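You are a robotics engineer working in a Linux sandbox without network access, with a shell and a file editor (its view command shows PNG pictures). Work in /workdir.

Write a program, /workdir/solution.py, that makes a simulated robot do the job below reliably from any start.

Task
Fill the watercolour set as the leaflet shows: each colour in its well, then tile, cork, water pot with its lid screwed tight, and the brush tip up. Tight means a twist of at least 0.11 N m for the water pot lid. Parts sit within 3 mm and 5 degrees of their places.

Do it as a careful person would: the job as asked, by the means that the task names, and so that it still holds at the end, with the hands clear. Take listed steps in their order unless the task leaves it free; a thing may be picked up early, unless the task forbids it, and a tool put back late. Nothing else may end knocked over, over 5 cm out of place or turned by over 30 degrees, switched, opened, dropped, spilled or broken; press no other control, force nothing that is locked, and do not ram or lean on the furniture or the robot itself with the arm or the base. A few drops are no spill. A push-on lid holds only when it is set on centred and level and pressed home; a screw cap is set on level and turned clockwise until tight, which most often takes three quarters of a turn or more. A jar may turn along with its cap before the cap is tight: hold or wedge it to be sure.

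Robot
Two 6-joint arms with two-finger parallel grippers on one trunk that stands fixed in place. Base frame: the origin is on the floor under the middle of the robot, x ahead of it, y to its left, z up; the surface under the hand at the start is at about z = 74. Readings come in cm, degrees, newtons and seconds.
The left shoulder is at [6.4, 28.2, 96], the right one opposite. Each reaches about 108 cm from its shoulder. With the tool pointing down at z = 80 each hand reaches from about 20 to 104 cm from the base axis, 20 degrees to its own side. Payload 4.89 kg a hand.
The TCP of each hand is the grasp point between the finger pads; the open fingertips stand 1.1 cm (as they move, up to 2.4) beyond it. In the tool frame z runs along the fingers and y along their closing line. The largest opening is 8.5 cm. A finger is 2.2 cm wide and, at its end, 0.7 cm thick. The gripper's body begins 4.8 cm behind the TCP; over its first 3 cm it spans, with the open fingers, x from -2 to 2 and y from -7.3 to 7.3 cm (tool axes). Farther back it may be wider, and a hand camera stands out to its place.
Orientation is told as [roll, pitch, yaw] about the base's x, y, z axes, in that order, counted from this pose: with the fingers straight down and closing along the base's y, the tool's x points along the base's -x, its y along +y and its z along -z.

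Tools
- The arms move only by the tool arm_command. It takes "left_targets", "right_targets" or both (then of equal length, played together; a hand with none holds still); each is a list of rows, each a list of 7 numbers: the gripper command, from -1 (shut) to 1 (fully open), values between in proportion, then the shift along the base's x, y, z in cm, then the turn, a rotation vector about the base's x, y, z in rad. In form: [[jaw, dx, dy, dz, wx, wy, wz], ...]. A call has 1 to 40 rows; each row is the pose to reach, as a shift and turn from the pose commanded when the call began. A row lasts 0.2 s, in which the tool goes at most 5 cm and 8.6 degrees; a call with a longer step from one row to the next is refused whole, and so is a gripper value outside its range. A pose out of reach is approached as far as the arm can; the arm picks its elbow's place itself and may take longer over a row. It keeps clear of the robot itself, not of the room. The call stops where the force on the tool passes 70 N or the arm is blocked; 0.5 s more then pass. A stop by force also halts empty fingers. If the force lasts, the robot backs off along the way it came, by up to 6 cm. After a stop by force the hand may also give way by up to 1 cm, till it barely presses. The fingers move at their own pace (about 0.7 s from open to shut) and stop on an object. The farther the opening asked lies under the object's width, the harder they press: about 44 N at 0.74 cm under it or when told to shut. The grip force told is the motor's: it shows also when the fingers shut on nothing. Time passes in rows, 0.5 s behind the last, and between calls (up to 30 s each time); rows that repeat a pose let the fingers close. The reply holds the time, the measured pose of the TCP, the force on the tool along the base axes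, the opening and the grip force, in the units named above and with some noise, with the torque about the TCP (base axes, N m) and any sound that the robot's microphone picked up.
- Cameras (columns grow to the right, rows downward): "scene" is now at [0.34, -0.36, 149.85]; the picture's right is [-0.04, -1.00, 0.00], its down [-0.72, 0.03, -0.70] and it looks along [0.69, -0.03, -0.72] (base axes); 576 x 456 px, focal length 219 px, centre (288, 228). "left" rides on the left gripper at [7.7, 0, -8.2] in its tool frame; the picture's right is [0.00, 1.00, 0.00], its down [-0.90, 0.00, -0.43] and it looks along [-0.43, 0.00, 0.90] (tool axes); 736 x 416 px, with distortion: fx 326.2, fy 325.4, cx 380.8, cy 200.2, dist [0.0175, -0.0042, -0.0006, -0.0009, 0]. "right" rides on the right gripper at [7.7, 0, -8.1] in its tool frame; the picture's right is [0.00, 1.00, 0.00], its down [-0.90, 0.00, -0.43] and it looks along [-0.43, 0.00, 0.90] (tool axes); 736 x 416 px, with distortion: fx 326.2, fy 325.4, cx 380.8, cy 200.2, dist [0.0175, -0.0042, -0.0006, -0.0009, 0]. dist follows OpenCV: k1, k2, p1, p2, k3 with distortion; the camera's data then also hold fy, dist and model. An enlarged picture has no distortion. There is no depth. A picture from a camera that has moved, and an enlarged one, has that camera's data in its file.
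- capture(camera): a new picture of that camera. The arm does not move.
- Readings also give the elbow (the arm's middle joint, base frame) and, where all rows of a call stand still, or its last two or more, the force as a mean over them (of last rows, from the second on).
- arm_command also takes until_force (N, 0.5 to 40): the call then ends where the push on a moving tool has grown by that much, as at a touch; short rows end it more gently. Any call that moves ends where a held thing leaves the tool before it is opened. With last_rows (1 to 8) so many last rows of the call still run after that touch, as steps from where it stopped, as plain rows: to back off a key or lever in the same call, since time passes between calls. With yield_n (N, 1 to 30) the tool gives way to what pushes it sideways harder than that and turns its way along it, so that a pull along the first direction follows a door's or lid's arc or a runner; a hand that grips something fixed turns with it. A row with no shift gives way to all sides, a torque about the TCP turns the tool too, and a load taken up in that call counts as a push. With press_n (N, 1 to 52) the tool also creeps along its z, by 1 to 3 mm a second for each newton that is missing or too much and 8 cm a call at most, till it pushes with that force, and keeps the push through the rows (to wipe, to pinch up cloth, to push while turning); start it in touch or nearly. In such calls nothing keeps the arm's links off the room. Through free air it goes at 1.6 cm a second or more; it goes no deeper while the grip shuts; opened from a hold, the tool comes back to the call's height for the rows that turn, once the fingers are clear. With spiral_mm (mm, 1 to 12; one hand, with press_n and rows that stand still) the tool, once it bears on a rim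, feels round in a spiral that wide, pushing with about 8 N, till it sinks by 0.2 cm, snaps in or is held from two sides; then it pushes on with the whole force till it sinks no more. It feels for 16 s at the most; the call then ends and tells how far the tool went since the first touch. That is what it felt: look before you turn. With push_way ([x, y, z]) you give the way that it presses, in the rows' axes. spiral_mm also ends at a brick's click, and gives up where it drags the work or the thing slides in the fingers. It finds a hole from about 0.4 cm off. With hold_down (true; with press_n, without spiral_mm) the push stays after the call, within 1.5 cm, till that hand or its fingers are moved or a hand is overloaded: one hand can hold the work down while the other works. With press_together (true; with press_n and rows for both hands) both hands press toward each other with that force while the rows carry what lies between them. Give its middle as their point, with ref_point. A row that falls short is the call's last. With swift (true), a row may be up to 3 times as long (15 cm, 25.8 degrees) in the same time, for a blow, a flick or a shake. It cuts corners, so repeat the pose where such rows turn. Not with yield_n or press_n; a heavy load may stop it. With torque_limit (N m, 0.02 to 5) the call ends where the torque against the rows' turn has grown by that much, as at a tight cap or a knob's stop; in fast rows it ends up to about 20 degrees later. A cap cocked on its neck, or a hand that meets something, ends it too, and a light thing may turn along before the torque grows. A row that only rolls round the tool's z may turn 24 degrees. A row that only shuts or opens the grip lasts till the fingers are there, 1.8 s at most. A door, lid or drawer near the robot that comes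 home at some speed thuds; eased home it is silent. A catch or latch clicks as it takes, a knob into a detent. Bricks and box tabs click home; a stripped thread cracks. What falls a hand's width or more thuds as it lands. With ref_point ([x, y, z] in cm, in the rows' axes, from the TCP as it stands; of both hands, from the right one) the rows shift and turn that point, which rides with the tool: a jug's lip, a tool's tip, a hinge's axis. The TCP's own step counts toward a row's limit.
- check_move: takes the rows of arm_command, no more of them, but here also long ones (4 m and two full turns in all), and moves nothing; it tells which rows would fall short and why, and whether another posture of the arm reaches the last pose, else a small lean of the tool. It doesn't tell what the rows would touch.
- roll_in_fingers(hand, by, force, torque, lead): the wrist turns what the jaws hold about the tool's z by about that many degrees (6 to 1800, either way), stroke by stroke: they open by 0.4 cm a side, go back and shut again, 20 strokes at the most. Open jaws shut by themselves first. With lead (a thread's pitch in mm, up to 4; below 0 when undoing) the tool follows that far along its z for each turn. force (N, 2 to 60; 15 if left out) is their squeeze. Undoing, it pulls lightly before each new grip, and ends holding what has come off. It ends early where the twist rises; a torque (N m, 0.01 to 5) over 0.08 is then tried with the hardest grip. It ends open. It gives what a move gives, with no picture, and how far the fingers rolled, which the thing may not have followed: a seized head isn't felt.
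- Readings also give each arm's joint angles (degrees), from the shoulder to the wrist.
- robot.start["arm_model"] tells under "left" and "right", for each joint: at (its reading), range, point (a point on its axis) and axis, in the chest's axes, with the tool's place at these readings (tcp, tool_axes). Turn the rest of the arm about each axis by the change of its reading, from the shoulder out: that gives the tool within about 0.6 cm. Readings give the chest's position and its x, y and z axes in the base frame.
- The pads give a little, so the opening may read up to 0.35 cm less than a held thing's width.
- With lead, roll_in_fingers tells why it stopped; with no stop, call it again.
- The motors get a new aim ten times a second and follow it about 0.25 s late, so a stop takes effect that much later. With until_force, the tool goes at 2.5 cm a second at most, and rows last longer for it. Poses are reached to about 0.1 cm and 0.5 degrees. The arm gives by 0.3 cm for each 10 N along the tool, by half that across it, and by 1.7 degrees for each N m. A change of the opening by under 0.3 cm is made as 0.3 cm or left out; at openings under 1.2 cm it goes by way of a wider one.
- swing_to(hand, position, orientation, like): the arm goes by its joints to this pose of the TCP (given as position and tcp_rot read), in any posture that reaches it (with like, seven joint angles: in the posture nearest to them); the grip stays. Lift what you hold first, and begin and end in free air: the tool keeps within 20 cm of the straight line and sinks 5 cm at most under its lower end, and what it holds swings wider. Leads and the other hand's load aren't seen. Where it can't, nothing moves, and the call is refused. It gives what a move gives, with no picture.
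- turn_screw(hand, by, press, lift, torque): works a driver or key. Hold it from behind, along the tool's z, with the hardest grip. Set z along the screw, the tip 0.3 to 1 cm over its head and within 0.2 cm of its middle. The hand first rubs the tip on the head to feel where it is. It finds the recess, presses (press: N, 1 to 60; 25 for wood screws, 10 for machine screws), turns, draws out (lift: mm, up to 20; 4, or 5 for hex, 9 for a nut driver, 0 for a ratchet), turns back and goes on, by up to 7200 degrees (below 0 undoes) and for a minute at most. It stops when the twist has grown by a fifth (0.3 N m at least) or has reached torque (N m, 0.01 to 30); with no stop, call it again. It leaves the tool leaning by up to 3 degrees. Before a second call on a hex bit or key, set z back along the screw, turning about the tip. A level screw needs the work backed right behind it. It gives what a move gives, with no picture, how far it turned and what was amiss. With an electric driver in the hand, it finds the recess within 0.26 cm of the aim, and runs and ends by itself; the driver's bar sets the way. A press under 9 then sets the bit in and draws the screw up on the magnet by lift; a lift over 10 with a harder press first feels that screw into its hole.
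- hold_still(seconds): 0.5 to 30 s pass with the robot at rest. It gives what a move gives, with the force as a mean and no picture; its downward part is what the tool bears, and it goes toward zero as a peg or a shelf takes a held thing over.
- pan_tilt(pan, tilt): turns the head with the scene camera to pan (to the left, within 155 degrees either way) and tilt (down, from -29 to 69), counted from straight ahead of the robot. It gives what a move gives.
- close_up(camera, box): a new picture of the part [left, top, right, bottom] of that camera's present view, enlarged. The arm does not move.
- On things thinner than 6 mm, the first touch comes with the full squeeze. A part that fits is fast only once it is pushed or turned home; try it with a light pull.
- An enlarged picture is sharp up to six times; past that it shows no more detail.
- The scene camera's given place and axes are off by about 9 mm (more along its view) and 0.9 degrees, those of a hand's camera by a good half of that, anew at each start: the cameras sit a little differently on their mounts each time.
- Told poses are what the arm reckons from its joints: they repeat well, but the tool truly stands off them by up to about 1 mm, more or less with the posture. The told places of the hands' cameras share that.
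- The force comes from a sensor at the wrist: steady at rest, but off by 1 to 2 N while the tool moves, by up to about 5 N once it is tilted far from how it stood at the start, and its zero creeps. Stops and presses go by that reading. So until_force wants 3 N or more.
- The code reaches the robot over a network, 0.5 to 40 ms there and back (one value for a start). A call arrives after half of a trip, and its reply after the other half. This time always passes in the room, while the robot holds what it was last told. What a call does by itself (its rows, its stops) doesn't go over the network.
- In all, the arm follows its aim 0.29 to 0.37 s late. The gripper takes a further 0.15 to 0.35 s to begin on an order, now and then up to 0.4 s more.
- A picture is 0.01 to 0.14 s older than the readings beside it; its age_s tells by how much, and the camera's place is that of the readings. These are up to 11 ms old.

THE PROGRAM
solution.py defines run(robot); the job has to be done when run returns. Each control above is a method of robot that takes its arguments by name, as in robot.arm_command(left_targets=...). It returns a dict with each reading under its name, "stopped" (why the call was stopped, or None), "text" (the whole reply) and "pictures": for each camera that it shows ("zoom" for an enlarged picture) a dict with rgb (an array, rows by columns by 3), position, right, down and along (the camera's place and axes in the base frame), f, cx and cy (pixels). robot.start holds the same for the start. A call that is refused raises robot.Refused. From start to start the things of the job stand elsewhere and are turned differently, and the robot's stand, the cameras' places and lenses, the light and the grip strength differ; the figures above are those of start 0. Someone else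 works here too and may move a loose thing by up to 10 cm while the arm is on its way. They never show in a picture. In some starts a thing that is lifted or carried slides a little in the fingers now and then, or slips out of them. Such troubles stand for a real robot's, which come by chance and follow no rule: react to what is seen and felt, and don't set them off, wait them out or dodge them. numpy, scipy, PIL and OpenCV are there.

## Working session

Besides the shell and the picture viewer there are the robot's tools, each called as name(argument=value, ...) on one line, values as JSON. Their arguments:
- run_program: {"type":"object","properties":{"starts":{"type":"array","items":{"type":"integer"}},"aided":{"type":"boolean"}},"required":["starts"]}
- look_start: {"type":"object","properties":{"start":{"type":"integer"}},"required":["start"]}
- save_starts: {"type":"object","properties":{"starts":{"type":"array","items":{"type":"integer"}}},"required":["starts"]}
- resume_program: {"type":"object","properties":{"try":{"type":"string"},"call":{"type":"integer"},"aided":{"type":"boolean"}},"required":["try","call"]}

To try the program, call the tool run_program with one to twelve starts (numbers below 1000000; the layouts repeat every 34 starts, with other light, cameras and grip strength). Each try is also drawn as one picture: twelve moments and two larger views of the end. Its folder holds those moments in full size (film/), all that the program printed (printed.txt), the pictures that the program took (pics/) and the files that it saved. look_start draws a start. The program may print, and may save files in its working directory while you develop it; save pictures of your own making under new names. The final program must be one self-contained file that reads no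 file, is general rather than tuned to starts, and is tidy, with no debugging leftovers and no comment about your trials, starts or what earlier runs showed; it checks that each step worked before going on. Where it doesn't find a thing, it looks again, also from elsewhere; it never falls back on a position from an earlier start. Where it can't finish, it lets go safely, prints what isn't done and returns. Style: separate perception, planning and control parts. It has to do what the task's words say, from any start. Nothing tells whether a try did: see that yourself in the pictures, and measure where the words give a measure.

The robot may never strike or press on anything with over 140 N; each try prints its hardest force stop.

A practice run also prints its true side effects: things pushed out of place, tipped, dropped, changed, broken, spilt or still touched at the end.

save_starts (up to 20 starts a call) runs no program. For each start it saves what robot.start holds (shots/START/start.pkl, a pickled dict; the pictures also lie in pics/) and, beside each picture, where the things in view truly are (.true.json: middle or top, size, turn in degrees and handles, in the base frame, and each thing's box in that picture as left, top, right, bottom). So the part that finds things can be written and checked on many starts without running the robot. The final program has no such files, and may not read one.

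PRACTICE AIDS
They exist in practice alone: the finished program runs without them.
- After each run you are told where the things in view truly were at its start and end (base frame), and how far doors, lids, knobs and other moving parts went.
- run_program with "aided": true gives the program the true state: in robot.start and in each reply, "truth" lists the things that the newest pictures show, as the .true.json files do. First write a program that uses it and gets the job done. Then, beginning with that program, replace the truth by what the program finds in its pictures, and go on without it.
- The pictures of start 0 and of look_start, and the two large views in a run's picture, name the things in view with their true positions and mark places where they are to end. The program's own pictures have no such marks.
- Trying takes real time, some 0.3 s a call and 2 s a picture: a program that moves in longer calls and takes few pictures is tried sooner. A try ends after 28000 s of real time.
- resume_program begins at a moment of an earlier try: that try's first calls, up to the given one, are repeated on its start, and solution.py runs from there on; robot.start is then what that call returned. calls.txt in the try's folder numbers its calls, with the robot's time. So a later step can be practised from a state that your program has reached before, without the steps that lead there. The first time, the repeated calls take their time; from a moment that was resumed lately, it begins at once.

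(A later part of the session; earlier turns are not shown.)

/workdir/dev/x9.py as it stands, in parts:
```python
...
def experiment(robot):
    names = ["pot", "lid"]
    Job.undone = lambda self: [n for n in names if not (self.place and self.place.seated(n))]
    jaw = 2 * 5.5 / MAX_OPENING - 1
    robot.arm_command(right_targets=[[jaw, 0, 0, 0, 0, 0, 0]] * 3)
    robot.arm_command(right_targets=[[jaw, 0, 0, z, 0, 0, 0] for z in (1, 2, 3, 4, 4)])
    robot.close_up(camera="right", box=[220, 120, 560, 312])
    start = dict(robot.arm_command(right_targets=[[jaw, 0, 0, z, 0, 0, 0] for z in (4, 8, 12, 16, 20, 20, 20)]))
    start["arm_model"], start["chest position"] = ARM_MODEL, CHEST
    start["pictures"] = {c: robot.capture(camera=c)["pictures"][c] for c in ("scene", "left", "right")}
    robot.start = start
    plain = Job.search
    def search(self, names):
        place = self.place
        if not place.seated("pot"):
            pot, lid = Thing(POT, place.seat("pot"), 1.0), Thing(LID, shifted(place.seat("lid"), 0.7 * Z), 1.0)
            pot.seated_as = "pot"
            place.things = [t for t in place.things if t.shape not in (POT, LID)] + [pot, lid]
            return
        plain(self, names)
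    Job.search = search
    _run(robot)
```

View /workdir/pics/m.png

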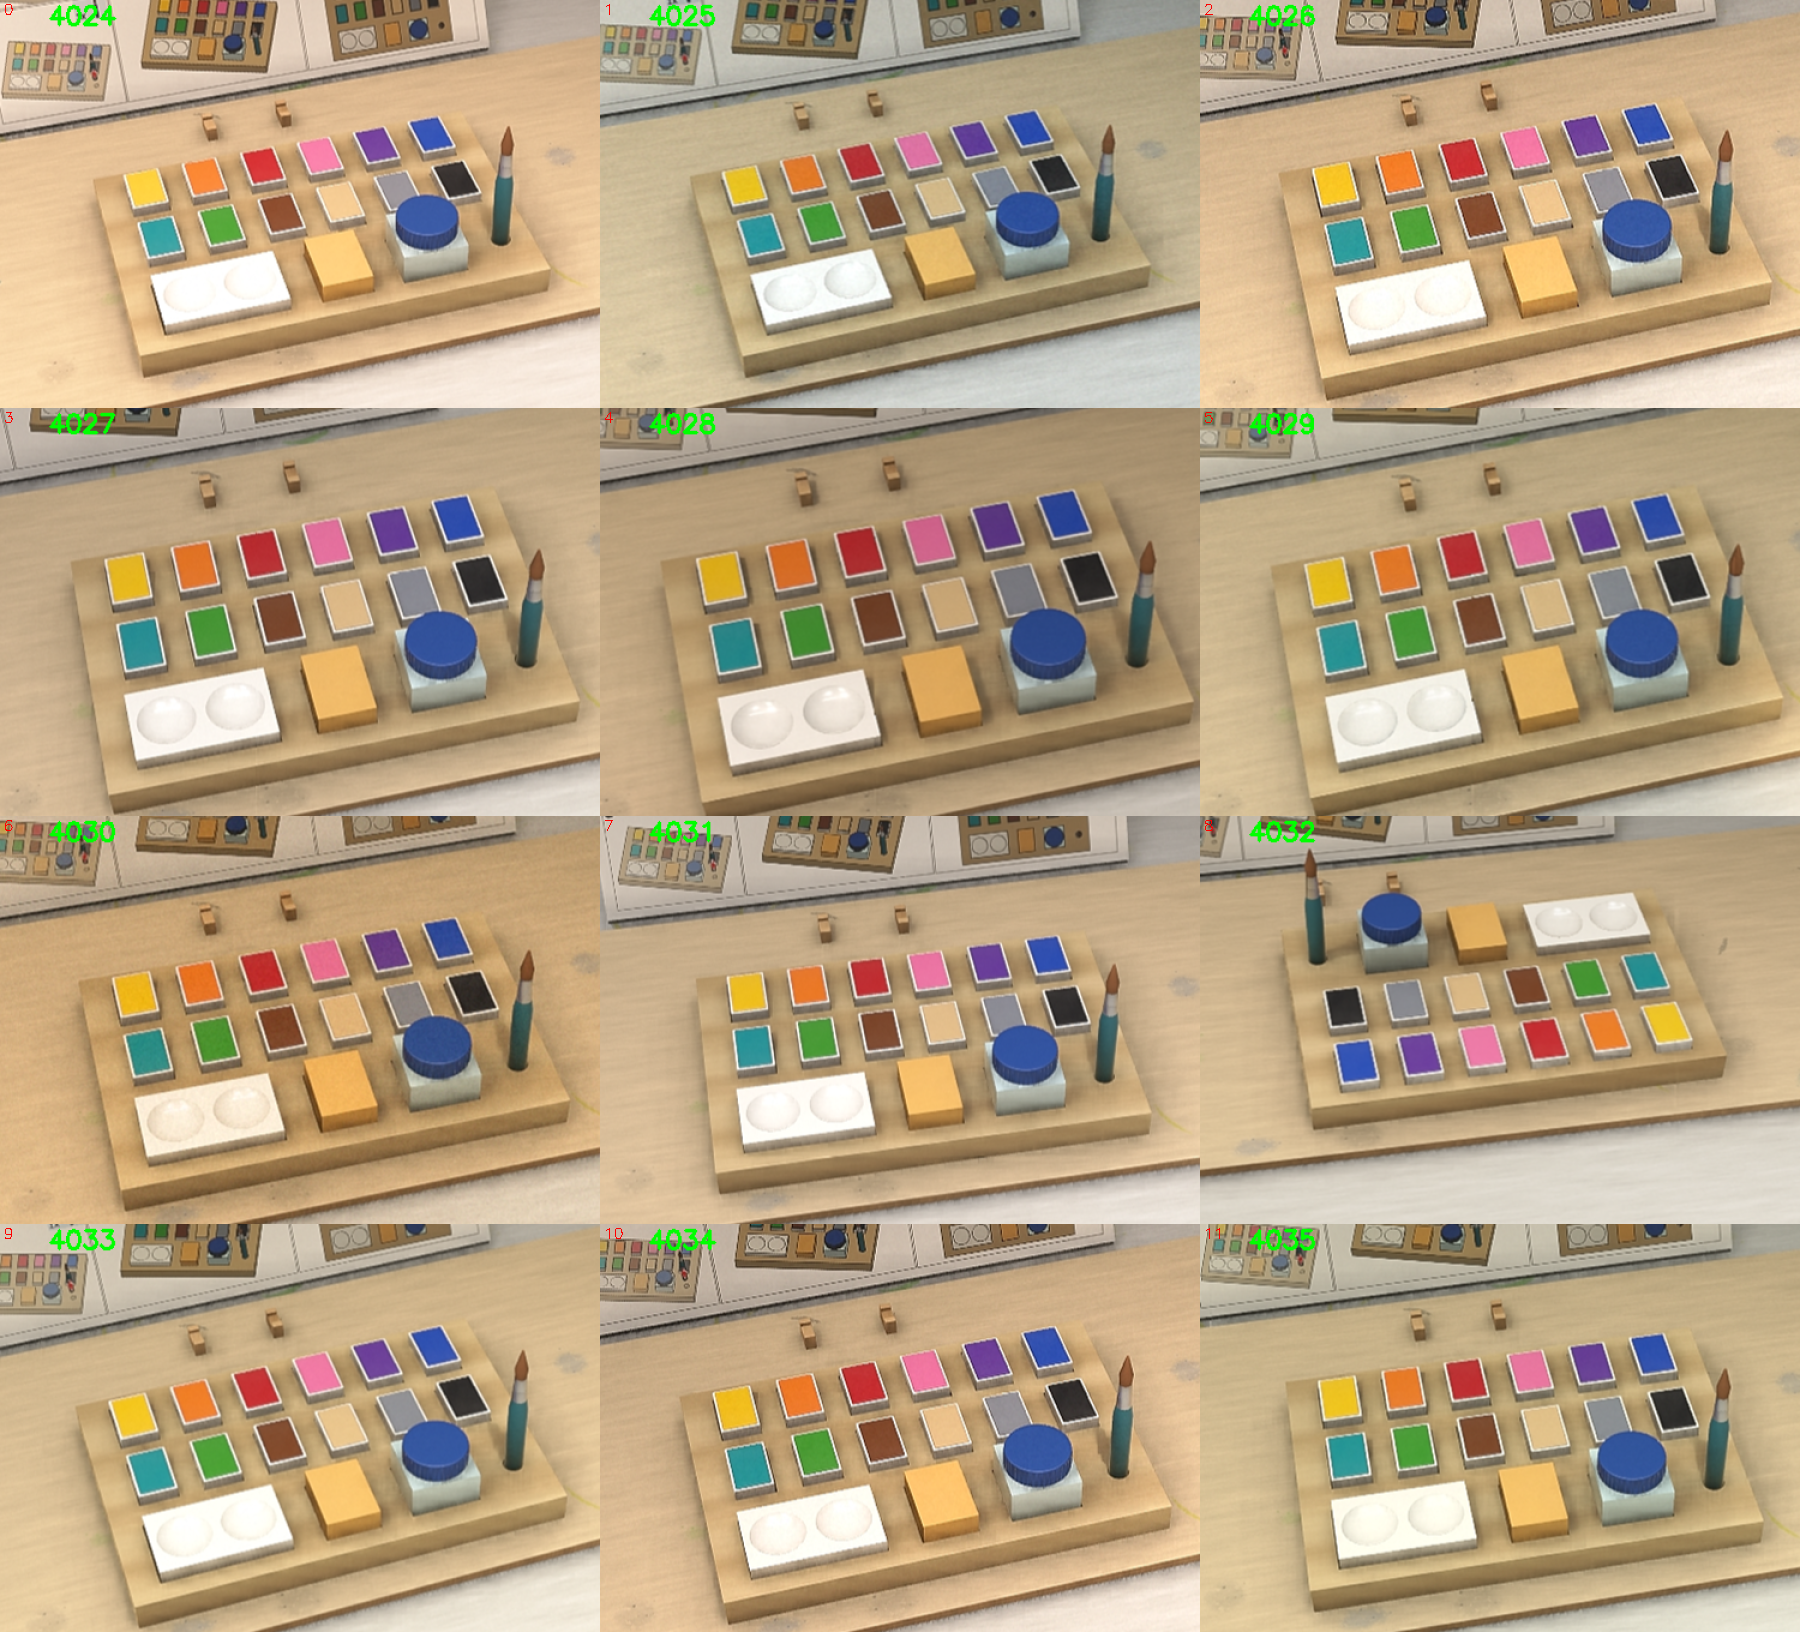

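```bash
cd /workdir; d=runs/042_start4025; cat $d/printed.txt; awk '{print $1,$2,$4}' $d/calls.txt | sed -n '215,300p' | tr '\n' ';' | sed 's/arm_command/A/g;s/close_up/Z/g;s/capture/C/g'; echo; ls $d/pics/*.png | xargs -n1 basename | sed -n '85,140p' | tr '\n' ' '; cat dev/mont.py
```

```text
grey: the part doesn't go into its place; looking again
The set is filled.
215 405.6 A;216 409.7 A;217 409.7 C;218 411.3 A;219 411.4 C;220 415.5 A;221 419.1 A;222 426.4 A;223 427.9 A;224 429.4 A;225 429.4 C;226 432.9 A;227 433.0 C;228 436.1 A;229 439.7 A;230 445.6 A;231 447.0 A;232 448.3 A;233 448.3 C;234 450.0 A;235 450.1 C;236 453.3 A;237 457.0 A;238 462.9 A;239 464.4 A;240 465.8 A;241 468.9 A;242 468.9 C;243 471.8 A;244 473.4 A;245 475.1 A;246 476.6 A;247 479.9 A;248 479.9 C;249 479.9 Z;250 480.0 Z;251 480.1 Z;252 480.2 Z;253 480.4 Z;254 480.4 Z;255 486.9 A;256 486.9 Z;257 489.2 A;258 489.2 Z;259 491.4 A;260 491.4 Z;261 494.4 A;262 496.9 A;263 498.3 A;264 501.2 A;265 501.2 C;266 505.6 A;267 507.3 A;268 508.9 A;269 508.9 C;270 512.2 A;271 512.2 Z;272 515.3 A;273 515.4 Z;274 518.0 A;275 518.0 Z;276 520.8 A;277 523.3 A;278 524.7 A;279 528.4 A;280 528.5 C;281 532.8 A;282 534.5 A;283 536.1 A;284 536.1 C;285 540.3 A;286 544.8 A;287 544.9 Z;288 547.3 A;289 547.4 Z;290 549.4 A;291 549.4 Z;292 552.4 A;293 554.2 A;294 555.7 A;295 559.6 A;296 559.6 C;297 564.1 A;298 565.8 A;299 567.4 A;300 567.5 C;
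261_right.png 264_right.png 270_right.png 272_right.png 280_right.png 286_scene.png 287_zoom.png 288_zoom.png 289_zoom.png 290_zoom.png 291_zoom.png 292_zoom.png 294_zoom.png 296_zoom.png 298_zoom.png 303_right.png 308_right.png 310_zoom.png 312_zoom.png 314_zoom.png 319_right.png 324_right.png 327_zoom.png 329_zoom.png 331_zoom.png 336_left.png 341_left.png 344_zoom.png 346_zoom.png 348_zoom.png 353_right.png 358_right.png 360_zoom.png 362_zoom.png 364_zoom.png 369_right.png 375_zoom.png 377_zoom.png 379_zoom.png 384_right.png 388_right.png 390_zoom.png 392_zoom.png 394_zoom.png 400_right.png 428_zoom.png 430_zoom.png 432_zoom.png 434_zoom.png 440_right.png 445_right.png 447_scene.png 448_zoom.png 449_zoom.png 450_zoom.png 451_zoom.png import cv2, numpy as np
def mont(ims,cols,w,h,name='pics/m.png',labels=None):
    out=[]
    for i,im in enumerate(ims):
        im=cv2.resize(np.ascontiguousarray(im[...,::-1]),(w,h),interpolation=cv2.INTER_AREA)
        cv2.putText(im,str(labels[i] if labels is not None else i),(3,14),0,.5,(0,0,255),1); out.append(im)
    while len(out)%cols: out.append(out[0]*0)
    cv2.imwrite('/workdir/'+name,np.vstack([np.hstack(out[i:i+cols]) for i in range(0,len(out),cols)]))
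```

run_program(starts=[4036,4037,4038,4039,4040,4041,4042,4043,4044,4045,4046])

```text
start 4036: the program ran to its end; ended at 672 s after 350 calls; force stops 0; side effects: none; picture: runs/043_start4036/film.png
truly, at the start (base frame, cm): pan holder middle [74.6, -17.0, 76.0], turned -90.0 degrees; yellow paint pan middle [61.6, -50.1, 75.2], turned 0.0 degrees; orange paint pan middle [69.2, 25.9, 74.8], turned -33.0 degrees; red paint pan middle [71.7, -59.5, 74.8], turned -32.0 degrees; pink paint pan middle [50.2, -3.5, 74.8], turned 41.0 degrees; purple paint pan middle [59.2, -32.6, 74.8], turned 172.0 degrees; blue paint pan middle [66.4, 16.6, 75.7], turned -35.0 degrees; teal paint pan middle [78.7, 6.2, 75.7], turned -127.0 degrees; green paint pan middle [55.4, -47.5, 74.8], turned 37.0 degrees; brown paint pan middle [78.9, 11.6, 75.7], turned -109.0 degrees; beige paint pan middle [79.7, -59.4, 74.8], turned -130.0 degrees; grey paint pan middle [75.6, -37.0, 75.7], turned -91.0 degrees; black paint pan middle [52.3, 12.9, 74.8], turned -147.0 degrees; mixing tile middle [88.4, 16.9, 75.7], turned -50.0 degrees; cork dabbing block middle [90.2, 3.7, 76.0], turned -17.0 degrees; square water pot middle [88.4, -49.3, 76.9], turned -176.0 degrees
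truly, at the end (base frame, cm): pan holder middle [74.6, -17.0, 76.0], turned -90.0 degrees; yellow paint pan middle [81.1, -6.0, 77.2], turned 90.0 degrees; orange paint pan middle [81.0, -10.4, 77.2], turned -90.0 degrees; red paint pan middle [81.0, -14.8, 77.2], turned -90.0 degrees; pink paint pan middle [81.1, -19.2, 77.2], turned 90.0 degrees; purple paint pan middle [81.1, -23.6, 77.2], turned 90.0 degrees; blue paint pan middle [81.1, -27.9, 77.2], turned -90.0 degrees; teal paint pan middle [75.5, -6.0, 77.2], turned -90.0 degrees; green paint pan middle [75.5, -10.4, 77.2], turned 90.0 degrees; brown paint pan middle [75.4, -14.8, 77.2], turned -90.0 degrees; beige paint pan middle [75.5, -19.2, 77.2], turned -90.0 degrees; grey paint pan middle [75.4, -23.6, 77.2], turned -90.0 degrees; black paint pan middle [75.5, -28.0, 77.2], turned 90.0 degrees; mixing tile middle [69.1, -8.8, 77.2], turned -90.0 degrees; cork dabbing block middle [69.1, -17.2, 77.5], turned -90.0 degrees; square water pot middle [69.0, -23.6, 78.4], turned 179.0 degrees
The set is filled.

start 4037: the program ran to its end; ended at 760 s after 376 calls; force stops 0; side effects: none; picture: runs/043_start4037/film.png
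truly, at the start (base frame, cm): pan holder middle [79.6, -22.0, 76.0], turned -90.0 degrees; yellow paint pan middle [55.7, -35.5, 74.8], turned 54.0 degrees; orange paint pan middle [97.0, 15.7, 75.7], turned 176.0 degrees; red paint pan middle [93.9, -50.1, 75.7], turned -72.0 degrees; pink paint pan middle [59.1, -6.7, 74.8], turned -36.0 degrees; purple paint pan middle [52.9, -53.3, 74.8], turned -45.0 degrees; blue paint pan middle [77.1, 15.9, 75.7], turned -122.0 degrees; teal paint pan middle [85.6, 0.0, 75.7], turned 63.0 degrees; green paint pan middle [72.2, -41.5, 75.7], turned -83.0 degrees; brown paint pan middle [90.0, 15.4, 75.7], turned 164.0 degrees; beige paint pan middle [79.7, -60.3, 75.7], turned 21.0 degrees; grey paint pan middle [80.6, -42.0, 75.7], turned -91.0 degrees; black paint pan middle [66.9, 4.9, 75.4], turned -92.0 degrees; mixing tile middle [99.7, 7.9, 75.4], turned -87.0 degrees; cork dabbing block middle [94.2, -7.2, 76.0], turned 149.0 degrees; square water pot middle [85.3, -53.3, 76.9], turned -69.0 degrees
truly, at the end (base frame, cm): pan holder middle [79.4, -21.7, 76.0], turned -89.0 degrees; yellow paint pan middle [85.6, -10.6, 77.2], turned 91.0 degrees; orange paint pan middle [85.7, -15.0, 77.2], turned 91.0 degrees; red paint pan middle [85.8, -19.4, 77.2], turned -89.0 degrees; pink paint pan middle [85.9, -23.8, 77.2], turned -89.0 degrees; purple paint pan middle [86.0, -28.2, 77.2], turned -89.0 degrees; blue paint pan middle [86.0, -32.6, 77.2], turned -89.0 degrees; teal paint pan middle [80.0, -10.8, 77.2], turned 91.0 degrees; green paint pan middle [80.1, -15.1, 77.2], turned -89.0 degrees; brown paint pan middle [80.2, -19.5, 77.2], turned 91.0 degrees; beige paint pan middle [80.3, -23.9, 77.2],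 turned 91.0 degrees; grey paint pan middle [80.3, -28.3, 77.2], turned -89.0 degrees; black paint pan middle [80.4, -32.7, 77.2], turned -89.0 degrees; mixing tile middle [73.6, -13.6, 77.2], turned -89.0 degrees; cork dabbing block middle [73.8, -22.0, 77.5], turned 91.0 degrees; square water pot middle [73.9, -28.4, 78.4], turned -90.0 degrees
The set is filled.

start 4038: the program ran to its end; ended at 686 s after 342 calls; force stops 0; side effects: none; picture: runs/043_start4038/film.png
truly, at the start (base frame, cm): pan holder middle [79.6, -7.0, 76.0], turned -90.0 degrees; yellow paint pan middle [61.4, -41.6, 74.8], turned 48.0 degrees; orange paint pan middle [81.3, 30.0, 75.7], turned 29.0 degrees; red paint pan middle [87.1, -42.0, 75.7], turned -123.0 degrees; pink paint pan middle [60.5, -0.8, 74.8], turned -173.0 degrees; purple paint pan middle [72.5, -41.9, 75.7], turned 121.0 degrees; blue paint pan middle [57.8, 21.9, 74.8], turned -28.0 degrees; teal paint pan middle [89.9, 14.8, 75.7], turned 2.0 degrees; green paint pan middle [66.0, -32.9, 75.3], turned 119.0 degrees; brown paint pan middle [92.8, 32.5, 75.7], turned 94.0 degrees; beige paint pan middle [97.1, -42.7, 75.7], turned 16.0 degrees; grey paint pan middle [93.7, -20.3, 75.7], turned -103.0 degrees; black paint pan middle [74.4, 32.1, 75.7], turned -81.0 degrees; mixing tile middle [82.6, 20.7, 75.7], turned 78.0 degrees; cork dabbing block middle [94.0, 4.2, 76.0], turned 48.0 degrees; square water pot middle [94.6, -33.0, 76.9], turned 166.0 degrees
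truly, at the end (base frame, cm): pan holder middle [79.5, -7.0, 76.0], turned -90.0 degrees; yellow paint pan middle [85.9, 3.9, 77.2], turned 90.0 degrees; orange paint pan middle [86.0, -0.4, 77.2], turned 90.0 degrees; red paint pan middle [86.0, -4.9, 77.2], turned -90.0 degrees; pink paint pan middle [85.9, -9.2, 77.2], turned 90.0 degrees; purple paint pan middle [85.9, -13.6, 77.2], turned 90.0 degrees; blue paint pan middle [85.9, -18.0, 77.2], turned -91.0 degrees; teal paint pan middle [80.4, 4.0, 77.2], turned 90.0 degrees; green paint pan middle [80.3, -0.4, 77.2], turned 90.0 degrees; brown paint pan middle [80.4, -4.8, 77.2], turned 90.0 degrees; beige paint pan middle [80.3, -9.2, 77.2], turned 90.0 degrees; grey paint pan middle [80.3, -13.6, 77.2], turned -90.0 degrees; black paint pan middle [80.3, -18.0, 77.2], turned -90.0 degrees; mixing tile middle [74.0, 1.2, 77.2], turned -90.0 degrees; cork dabbing block middle [74.0, -7.2, 77.5], turned 90.0 degrees; square water pot middle [73.9, -13.6, 78.4], turned 179.0 degrees
The set is filled.

start 4039: the program ran to its end; ended at 649 s after 340 calls; force stops 0; side effects: none; picture: runs/043_start4039/film.png
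truly, at the start (base frame, cm): pan holder middle [69.6, -12.0, 76.0], turned -90.0 degrees; yellow paint pan middle [56.3, -26.3, 75.3], turned -53.0 degrees; orange paint pan middle [70.3, 30.0, 75.3], turned 23.0 degrees; red paint pan middle [89.5, -38.5, 75.4], turned 129.0 degrees; pink paint pan middle [48.0, 7.7, 74.8], turned 71.0 degrees; purple paint pan middle [48.8, -34.9, 74.8], turned 32.0 degrees; blue paint pan middle [67.7, 19.6, 75.7], turned 6.0 degrees; teal paint pan middle [77.3, 9.6, 75.7], turned -76.0 degrees; green paint pan middle [56.1, -48.3, 75.3], turned 159.0 degrees; brown paint pan middle [75.7, 21.5, 75.7], turned -125.0 degrees; beige paint pan middle [83.0, -54.5, 74.8], turned 46.0 degrees; grey paint pan middle [84.7, -24.7, 75.7], turned -145.0 degrees; black paint pan middle [65.6, 13.1, 75.7], turned 28.0 degrees; mixing tile middle [85.9, 23.0, 75.7], turned -86.0 degrees; cork dabbing block middle [85.0, 5.5, 76.0], turned -101.0 degrees; square water pot middle [73.8, -34.8, 76.9], turned -172.0 degrees
truly, at the end (base frame, cm): pan holder middle [69.6, -12.0, 76.0], turned -90.0 degrees; yellow paint pan middle [76.0, -1.0, 77.2], turned -90.0 degrees; orange paint pan middle [76.0, -5.4, 77.2], turned 91.0 degrees; red paint pan middle [76.0, -9.9, 77.2], turned 90.0 degrees; pink paint pan middle [76.0, -14.3, 77.2], turned 90.0 degrees; purple paint pan middle [76.0, -18.7, 77.2], turned 90.0 degrees; blue paint pan middle [76.0, -23.1, 77.2], turned -90.0 degrees; teal paint pan middle [70.4, -1.1, 77.2], turned -90.0 degrees; green paint pan middle [70.5, -5.4, 77.2], turned -90.0 degrees; brown paint pan middle [70.4, -9.9, 77.2], turned -90.0 degrees; beige paint pan middle [70.4, -14.2, 77.2], turned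 90.0 degrees; grey paint pan middle [70.4, -18.7, 77.2], turned -90.0 degrees; black paint pan middle [70.4, -23.1, 77.2], turned -90.0 degrees; mixing tile middle [64.1, -3.9, 77.2], turned -90.0 degrees; cork dabbing block middle [64.0, -12.3, 77.5], turned -90.0 degrees; square water pot middle [64.0, -18.6, 78.4], turned 179.0 degrees
The set is filled.

start 4040: the program ran to its end; ended at 699 s after 348 calls; force stops 0; side effects: none; picture: runs/043_start4040/film.png
truly, at the start (base frame, cm): pan holder middle [79.6, -12.0, 76.0], turned -90.0 degrees; yellow paint pan middle [61.9, -44.4, 74.8], turned -51.0 degrees; orange paint pan middle [86.6, 24.1, 75.7], turned -17.0 degrees; red paint pan middle [96.9, -44.7, 75.7], turned -124.0 degrees; pink paint pan middle [66.4, -6.7, 75.2], turned 174.0 degrees; purple paint pan middle [62.8, -28.9, 74.8], turned 147.0 degrees; blue paint pan middle [73.6, 29.2, 75.4], turned 156.0 degrees; teal paint pan middle [80.6, 8.0, 75.7], turned -94.0 degrees; green paint pan middle [61.4, -35.0, 74.8], turned -62.0 degrees; brown paint pan middle [81.5, 15.3, 75.7], turned 7.0 degrees; beige paint pan middle [71.8, -54.6, 74.8], turned -7.0 degrees; grey paint pan middle [94.6, -21.2, 75.7], turned -88.0 degrees; black paint pan middle [69.7, 20.8, 75.7], turned -51.0 degrees; mixing tile middle [97.0, 23.3, 75.7], turned 21.0 degrees; cork dabbing block middle [89.8, 10.7, 76.0], turned -62.0 degrees; square water pot middle [84.6, -54.9, 76.0], turned 174.0 degrees
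truly, at the end (base frame, cm): pan holder middle [79.6, -12.0, 76.0], turned -90.0 degrees; yellow paint pan middle [86.0, -1.0, 77.2], turned -90.0 degrees; orange paint pan middle [86.0, -5.4, 77.2], turned -90.0 degrees; red paint pan middle [86.0, -9.8, 77.2], turned -90.0 degrees; pink paint pan middle [86.1, -14.1, 77.2], turned -90.0 degrees; purple paint pan middle [86.0, -18.5, 77.2], turned 90.0 degrees; blue paint pan middle [86.1, -22.9, 77.2], turned 90.0 degrees; teal paint pan middle [80.4, -1.0, 77.2], turned -90.0 degrees; green paint pan middle [80.4, -5.3, 77.2], turned -90.0 degrees; brown paint pan middle [80.4, -9.7, 77.2], turned 90.0 degrees; beige paint pan middle [80.4, -14.2, 77.2], turned 90.0 degrees; grey paint pan middle [80.4, -18.6, 77.2], turned -90.0 degrees; black paint pan middle [80.4, -23.0, 77.2], turned -90.0 degrees; mixing tile middle [74.1, -3.7, 77.2], turned -90.0 degrees; cork dabbing block middle [74.0, -12.1, 77.5], turned -90.0 degrees; square water pot middle [74.0, -18.6, 78.4], turned 179.0 degrees
The set is filled.

start 4041: the program ran to its end; ended at 665 s after 342 calls; force stops 0; side effects: none; picture: runs/043_start4041/film.png
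truly, at the start (base frame, cm): pan holder middle [59.6, -12.0, 76.0], turned -90.0 degrees; yellow paint pan middle [52.2, -31.0, 75.7], turned 95.0 degrees; orange paint pan middle [54.6, 30.8, 74.8], turned 173.0 degrees; red paint pan middle [55.1, -53.2, 75.4], turned 146.0 degrees; pink paint pan middle [37.3, 2.9, 74.8], turned -100.0 degrees; purple paint pan middle [36.2, -27.3, 74.8], turned 6.0 degrees; blue paint pan middle [46.3, 26.1, 75.2], turned 176.0 degrees; teal paint pan middle [65.7, 6.9, 75.7], turned -48.0 degrees; green paint pan middle [49.4, -48.5, 75.7], turned 18.0 degrees; brown paint pan middle [62.1, 17.5, 75.7], turned 129.0 degrees; beige paint pan middle [66.8, -38.3, 75.7], turned -125.0 degrees; grey paint pan middle [76.5, -30.4, 75.7], turned 142.0 degrees; black paint pan middle [55.8, 17.5, 75.7], turned 165.0 degrees; mixing tile middle [74.8, 17.7, 75.7], turned 7.0 degrees; cork dabbing block middle [75.7, 6.0, 76.0], turned -51.0 degrees; square water pot middle [76.0, -49.7, 76.9], turned 65.0 degrees
truly, at the end (base frame, cm): pan holder middle [59.4, -12.1, 76.0], turned -90.0 degrees; yellow paint pan middle [65.9, -1.1, 77.2], turned 90.0 degrees; orange paint pan middle [65.9, -5.5, 77.2], turned 90.0 degrees; red paint pan middle [65.8, -9.9, 77.2], turned -90.0 degrees; pink paint pan middle [65.9, -14.3, 77.2], turned -90.0 degrees; purple paint pan middle [65.9, -18.7, 77.2], turned 90.0 degrees; blue paint pan middle [65.9, -23.1, 77.2], turned 90.0 degrees; teal paint pan middle [60.3, -1.0, 77.2], turned -90.0 degrees; green paint pan middle [60.3, -5.5, 77.2], turned 90.0 degrees; brown paint pan middle [60.3, -9.9, 77.2], turned 89.0 degrees; beige paint pan middle [60.3, -14.3, 77.2], turned -90.0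 degrees; grey paint pan middle [60.3, -18.6, 77.2], turned 90.0 degrees; black paint pan middle [60.2, -23.1, 77.2], turned 90.0 degrees; mixing tile middle [53.8, -3.9, 77.2], turned -90.0 degrees; cork dabbing block middle [53.9, -12.2, 77.5], turned -90.0 degrees; square water pot middle [53.8, -18.7, 78.4], turned 89.0 degrees
The set is filled.

start 4042: the program ran to its end; ended at 778 s after 398 calls; force stops 0; side effects: none; picture: runs/043_start4042/film.png
truly, at the start (base frame, cm): pan holder middle [79.6, -7.0, 76.0], turned -90.0 degrees; yellow paint pan middle [73.7, -43.6, 75.7], turned -68.0 degrees; orange paint pan middle [99.7, 17.2, 75.2], turned -1.0 degrees; red paint pan middle [88.8, -32.8, 75.7], turned -149.0 degrees; pink paint pan middle [76.5, 13.0, 75.7], turned 107.0 degrees; purple paint pan middle [57.3, -24.1, 74.8], turned -9.0 degrees; blue paint pan middle [70.0, 26.4, 75.7], turned -104.0 degrees; teal paint pan middle [85.0, 11.5, 75.7], turned 138.0 degrees; green paint pan middle [66.1, -38.7, 74.8], turned 6.0 degrees; brown paint pan middle [89.5, 33.6, 75.5], turned 45.0 degrees; beige paint pan middle [87.2, -46.0, 75.7], turned -172.0 degrees; grey paint pan middle [94.2, -26.4, 75.7], turned -11.0 degrees; black paint pan middle [77.9, 22.3, 75.7], turned 104.0 degrees; mixing tile middle [95.9, 27.7, 75.7], turned -86.0 degrees; cork dabbing block middle [93.9, -19.3, 76.0], turned 157.0 degrees; square water pot middle [98.3, -35.9, 76.9], turned 14.0 degrees
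truly, at the end (base frame, cm): pan holder middle [79.7, -7.0, 76.0], turned -90.0 degrees; yellow paint pan middle [86.2, 4.1, 77.2], turned -90.0 degrees; orange paint pan middle [86.1, -0.4, 77.2], turned -90.0 degrees; red paint pan middle [86.1, -4.8, 77.2], turned -90.0 degrees; pink paint pan middle [86.1, -9.1, 77.2], turned 90.0 degrees; purple paint pan middle [86.2, -13.6, 77.2], turned -90.0 degrees; blue paint pan middle [86.1, -18.0, 77.2], turned -90.0 degrees; teal paint pan middle [80.5, 4.0, 77.2], turned 90.0 degrees; green paint pan middle [80.6, -0.4, 77.2], turned 90.0 degrees; brown paint pan middle [80.5, -4.8, 77.2], turned 90.0 degrees; beige paint pan middle [80.5, -9.1, 77.2], turned -90.0 degrees; grey paint pan middle [80.6, -13.6, 77.2], turned -90.0 degrees; black paint pan middle [80.5, -17.9, 77.2], turned 90.0 degrees; mixing tile middle [74.1, 1.2, 77.2], turned -90.0 degrees; cork dabbing block middle [74.1, -7.2, 77.5], turned 90.0 degrees; square water pot middle [74.2, -13.5, 78.4], turned -1.0 degrees
The set is filled.

start 4043: the program ran to its end; ended at 2508 s after 1564 calls; force stops 0; side effects: none; picture: runs/043_start4043/film.png
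truly, at the start (base frame, cm): pan holder middle [74.6, -12.0, 76.0], turned -90.0 degrees; yellow paint pan middle [64.7, -37.0, 75.7], turned 128.0 degrees; orange paint pan middle [92.1, 19.1, 75.7], turned 124.0 degrees; red paint pan middle [84.6, -49.9, 75.7], turned -27.0 degrees; pink paint pan middle [51.7, 0.9, 74.8], turned 6.0 degrees; purple paint pan middle [51.5, -33.0, 74.8], turned 16.0 degrees; blue paint pan middle [69.3, 24.0, 75.7], turned 179.0 degrees; teal paint pan middle [88.1, -2.5, 75.7], turned -38.0 degrees; green paint pan middle [56.6, -26.4, 74.8], turned -115.0 degrees; brown paint pan middle [74.8, 19.3, 75.7], turned 19.0 degrees; beige paint pan middle [73.8, -54.7, 74.8], turned -9.0 degrees; grey paint pan middle [90.6, -25.7, 75.7], turned -179.0 degrees; black paint pan middle [64.5, 13.0, 75.7], turned -25.0 degrees; mixing tile middle [82.5, 23.1, 75.7], turned 88.0 degrees; cork dabbing block middle [86.7, 10.8, 76.0], turned 91.0 degrees; square water pot middle [94.7, -44.9, 76.7], turned 117.0 degrees
truly, at the end (base frame, cm): pan holder middle [74.6, -12.0, 76.0], turned -90.0 degrees; yellow paint pan middle [81.0, -1.0, 77.2], turned 90.0 degrees; orange paint pan middle [81.0, -5.4, 77.2], turned 90.0 degrees; red paint pan middle [81.0, -9.8, 77.2], turned -90.0 degrees; pink paint pan middle [51.7, 0.9, 74.8], turned 6.0 degrees; purple paint pan middle [51.5, -33.0, 74.8], turned 16.0 degrees; blue paint pan middle [69.3, 24.0, 75.7], turned 179.0 degrees; teal paint pan middle [88.1, -2.5, 75.7], turned -38.0 degrees; green paint pan middle [56.6, -26.4, 74.8], turned -115.0 degrees; brown paint pan middle [74.8, 19.3, 75.7], turned 19.0 degrees; beige paint pan middle [73.8, -54.7, 74.8], turned -9.0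 degrees; grey paint pan middle [90.6, -25.7, 75.7], turned -179.0 degrees; black paint pan middle [64.5, 13.0, 75.7], turned -25.0 degrees; mixing tile middle [82.5, 23.1, 75.7], turned 88.0 degrees; cork dabbing block middle [86.7, 10.8, 76.0], turned 91.0 degrees; square water pot middle [94.7, -44.9, 76.7], turned 117.0 degrees
red: the part isn't where it was seen; looking again
red: the part isn't where it was seen; looking again
yellow: the part isn't where it was measured; looking again
yellow: the part isn't where it was seen; looking again
yellow: the part isn't where it was seen; looking again
yellow: the part isn't where it was seen; looking again
yellow: the part isn't where it was seen; looking again
yellow: the part isn't where it was seen; looking again
yellow: the part isn't where it was seen; looking again
yellow: the part isn't where it was seen; looking again
yellow: the part isn't where it was seen; looking again
yellow: the part isn't where it was seen; looking again
yellow: the part isn't where it was seen; looking again
yellow: the part isn't where it was seen; looking again
yellow: the part isn't where it was seen; looking again
yellow: the part isn't where it was seen; looking again
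blue: the part isn't where it was seen; looking again
blue: the part isn't where it was seen; looking again
blue: the part isn't where it was seen; looking again
blue: the part isn't where it was seen; looking again
blue: the part isn't where it was seen; looking again
blue: the part isn't where it was seen; looking again
blue: the part isn't where it was seen; looking again
blue: the part isn't where it was seen; looking again
blue: the part isn't where it was seen; looking again
blue: the part isn't where it was seen; looking again
blue: the part isn't where it was seen; looking again
blue: the part isn't where it was seen; looking again
blue: the part isn't where it was seen; looking again
blue: the part isn't where it was seen; looking again
blue: the part isn't where it was seen; looking again
blue: the part isn't where it was seen; looking again
Giving up: blue doesn't get into its place
Not done: blue, purple, pink, brown, green, teal, black, grey, beige, tile, cork, pot, lid, brush

start 4044: the program ran to its end; ended at 765 s after 401 calls; force stops 0; side effects: none; picture: runs/043_start4044/film.png
truly, at the start (base frame, cm): pan holder middle [79.6, -12.0, 76.0], turned -90.0 degrees; yellow paint pan middle [70.3, -37.0, 75.7], turned -57.0 degrees; orange paint pan middle [81.3, 26.3, 75.7], turned -155.0 degrees; red paint pan middle [88.9, -46.5, 75.7], turned 131.0 degrees; pink paint pan middle [65.0, -1.6, 74.8], turned 129.0 degrees; purple paint pan middle [58.1, -25.7, 74.8], turned -107.0 degrees; blue paint pan middle [75.5, 21.8, 75.7], turned -55.0 degrees; teal paint pan middle [80.6, 8.0, 75.7], turned -94.0 degrees; green paint pan middle [52.1, -34.2, 74.8], turned 106.0 degrees; brown paint pan middle [81.9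, 19.0, 75.7], turned -172.0 degrees; beige paint pan middle [86.3, -40.1, 75.7], turned 71.0 degrees; grey paint pan middle [93.2, -26.2, 75.7], turned 65.0 degrees; black paint pan middle [72.0, 29.3, 75.2], turned 93.0 degrees; mixing tile middle [93.6, 23.5, 75.7], turned -64.0 degrees; cork dabbing block middle [93.8, 10.1, 76.0], turned -173.0 degrees; square water pot middle [76.0, -54.8, 76.0], turned 85.0 degrees
truly, at the end (base frame, cm): pan holder middle [79.6, -11.9, 76.0], turned -90.0 degrees; yellow paint pan middle [86.1, -1.0, 77.2], turned -90.0 degrees; orange paint pan middle [86.1, -5.3, 77.2], turned -90.0 degrees; red paint pan middle [86.1, -9.8, 77.2], turned 90.0 degrees; pink paint pan middle [86.1, -14.1, 77.2], turned 90.0 degrees; purple paint pan middle [86.0, -18.6, 77.2], turned -90.0 degrees; blue paint pan middle [86.1, -22.9, 77.2], turned -90.0 degrees; teal paint pan middle [80.5, -1.0, 77.2], turned -90.0 degrees; green paint pan middle [80.4, -5.3, 77.2], turned 90.0 degrees; brown paint pan middle [80.5, -9.7, 77.2], turned -90.0 degrees; beige paint pan middle [80.4, -14.1, 77.2], turned 90.0 degrees; grey paint pan middle [80.4, -18.5, 77.2], turned 90.0 degrees; black paint pan middle [80.4, -22.9, 77.2], turned 90.0 degrees; mixing tile middle [74.1, -3.8, 77.2], turned -90.0 degrees; cork dabbing block middle [74.1, -12.2, 77.5], turned 89.0 degrees; square water pot middle [74.0, -18.5, 78.4], turned 89.0 degrees
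brown: the hand didn't arrive (stopped in row 16 (left hand): the held thing left the tool; the commanded pose is now the measured one); looking again
tile: the hand didn't arrive (stopped in row 6 (left hand): the held thing left the tool; the commanded pose is now the measured one); looking again
The set is filled.

start 4045: the program ran to its end; ended at 719 s after 376 calls; force stops 0; side effects: none; picture: runs/043_start4045/film.png
truly, at the start (base frame, cm): pan holder middle [69.6, -17.0, 76.0], turned -90.0 degrees; yellow paint pan middle [64.3, -48.2, 75.7], turned 167.0 degrees; orange paint pan middle [87.7, 8.6, 75.7], turned 5.0 degrees; red paint pan middle [74.1, -59.5, 74.8], turned -7.0 degrees; pink paint pan middle [51.6, -1.8, 74.8], turned -73.0 degrees; purple paint pan middle [60.4, -37.7, 75.7], turned 176.0 degrees; blue paint pan middle [65.4, 15.7, 75.7], turned -166.0 degrees; teal paint pan middle [75.4, 1.6, 75.7], turned -162.0 degrees; green paint pan middle [56.4, -51.8, 75.3], turned -165.0 degrees; brown paint pan middle [73.6, 21.7, 75.7], turned 105.0 degrees; beige paint pan middle [74.4, -50.3, 75.7], turned -23.0 degrees; grey paint pan middle [85.9, -32.3, 75.7], turned 141.0 degrees; black paint pan middle [67.4, 22.3, 75.7], turned 97.0 degrees; mixing tile middle [73.7, 11.2, 75.7], turned -98.0 degrees; cork dabbing block middle [82.0, 4.8, 76.0], turned -93.0 degrees; square water pot middle [89.5, -52.6, 76.8], turned 70.0 degrees
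truly, at the end (base frame, cm): pan holder middle [69.9, -17.0, 76.0], turned -89.0 degrees; yellow paint pan middle [76.1, -5.9, 77.2], turned -89.0 degrees; orange paint pan middle [76.2, -10.3, 77.2], turned -89.0 degrees; red paint pan middle [76.2, -14.7, 77.2], turned 91.0 degrees; pink paint pan middle [76.3, -19.1, 77.2], turned -89.0 degrees; purple paint pan middle [76.3, -23.5, 77.2], turned -89.0 degrees; blue paint pan middle [76.4, -27.9, 77.2], turned 91.0 degrees; teal paint pan middle [70.6, -5.9, 77.2], turned 90.0 degrees; green paint pan middle [70.5, -10.4, 77.2], turned -89.0 degrees; brown paint pan middle [70.6, -14.8, 77.2], turned 91.0 degrees; beige paint pan middle [70.7, -19.1, 77.2], turned -90.0 degrees; grey paint pan middle [70.7, -23.5, 77.2], turned 91.0 degrees; black paint pan middle [70.8, -27.9, 77.2], turned 91.0 degrees; mixing tile middle [64.1, -8.8, 77.2], turned -89.0 degrees; cork dabbing block middle [64.3, -17.2, 77.5], turned -90.0 degrees; square water pot middle [64.3, -23.6, 78.4], turned 89.0 degrees
The set is filled.

start 4046: the program ran to its end; ended at 665 s after 339 calls; force stops 0; side effects: none; picture: runs/043_start4046/film.png
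truly, at the start (base frame, cm): pan holder middle [79.6, -7.0, 76.0], turned -90.0 degrees; yellow paint pan middle [62.3, -22.1, 74.8], turned -135.0 degrees; orange paint pan middle [70.2, 35.3, 74.8], turned 50.0 degrees; red paint pan middle [66.8, -48.8, 74.8], turned 32.0 degrees; pink paint pan middle [56.4, 3.0, 74.8], turned -101.0 degrees; purple paint pan middle [67.7, -41.3, 75.7], turned 174.0 degrees; blue paint pan middle [66.1, 18.1, 75.3], turned 124.0 degrees; teal paint pan middle [81.9, 13.5, 75.7], turned -82.0 degrees; green paint pan middle [74.8, -39.8, 75.7], turned -178.0 degrees; brown paint pan middle [80.9, 35.3, 74.8], turned -126.0 degrees; grey paint pan middle [92.7, -18.5, 75.7], turned 75.0 degrees; black paint pan middle [78.7, 27.1, 75.7], turned 4.0 degrees; mixing tile middle [91.8, 26.0, 75.7], turned -112.0 degrees; cork dabbing block middle [91.7, 14.6, 76.0], turned 14.0 degrees; square water pot middle [82.8, -33.2, 76.9], turned -160.0 degrees; pocket brush middle [94.9, -7.7, 76.4], turned 0.0 degrees
truly, at the end (base frame, cm): pan holder middle [79.6, -7.0, 76.0], turned -90.0 degrees; yellow paint pan middle [86.1, 4.0, 77.2], turned -90.0 degrees; orange paint pan middle [86.1, -0.4, 77.2], turned 90.0 degrees; red paint pan middle [86.0, -4.8, 77.2], turned 90.0 degrees; pink paint pan middle [86.1, -9.2, 77.2], turned -90.0 degrees; purple paint pan middle [86.0, -13.6, 77.2], turned -90.0 degrees; blue paint pan middle [86.1, -18.0, 77.2], turned 90.0 degrees; teal paint pan middle [80.4, 4.0, 77.2], turned -90.0 degrees; green paint pan middle [80.5, -0.4, 77.2], turned -90.0 degrees; brown paint pan middle [80.5, -4.8, 77.2], turned -90.0 degrees; beige paint pan middle [80.4, -9.2, 77.2], turned -90.0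 degrees; grey paint pan middle [80.5, -13.6, 77.2], turned 90.0 degrees; black paint pan middle [80.5, -18.0, 77.2], turned 90.0 degrees; mixing tile middle [74.0, 1.2, 77.2], turned 90.0 degrees; cork dabbing block middle [74.0, -7.2, 77.5], turned 90.0 degrees; square water pot middle [74.1, -13.6, 78.4], turned 179.0 degrees
The set is filled.
```

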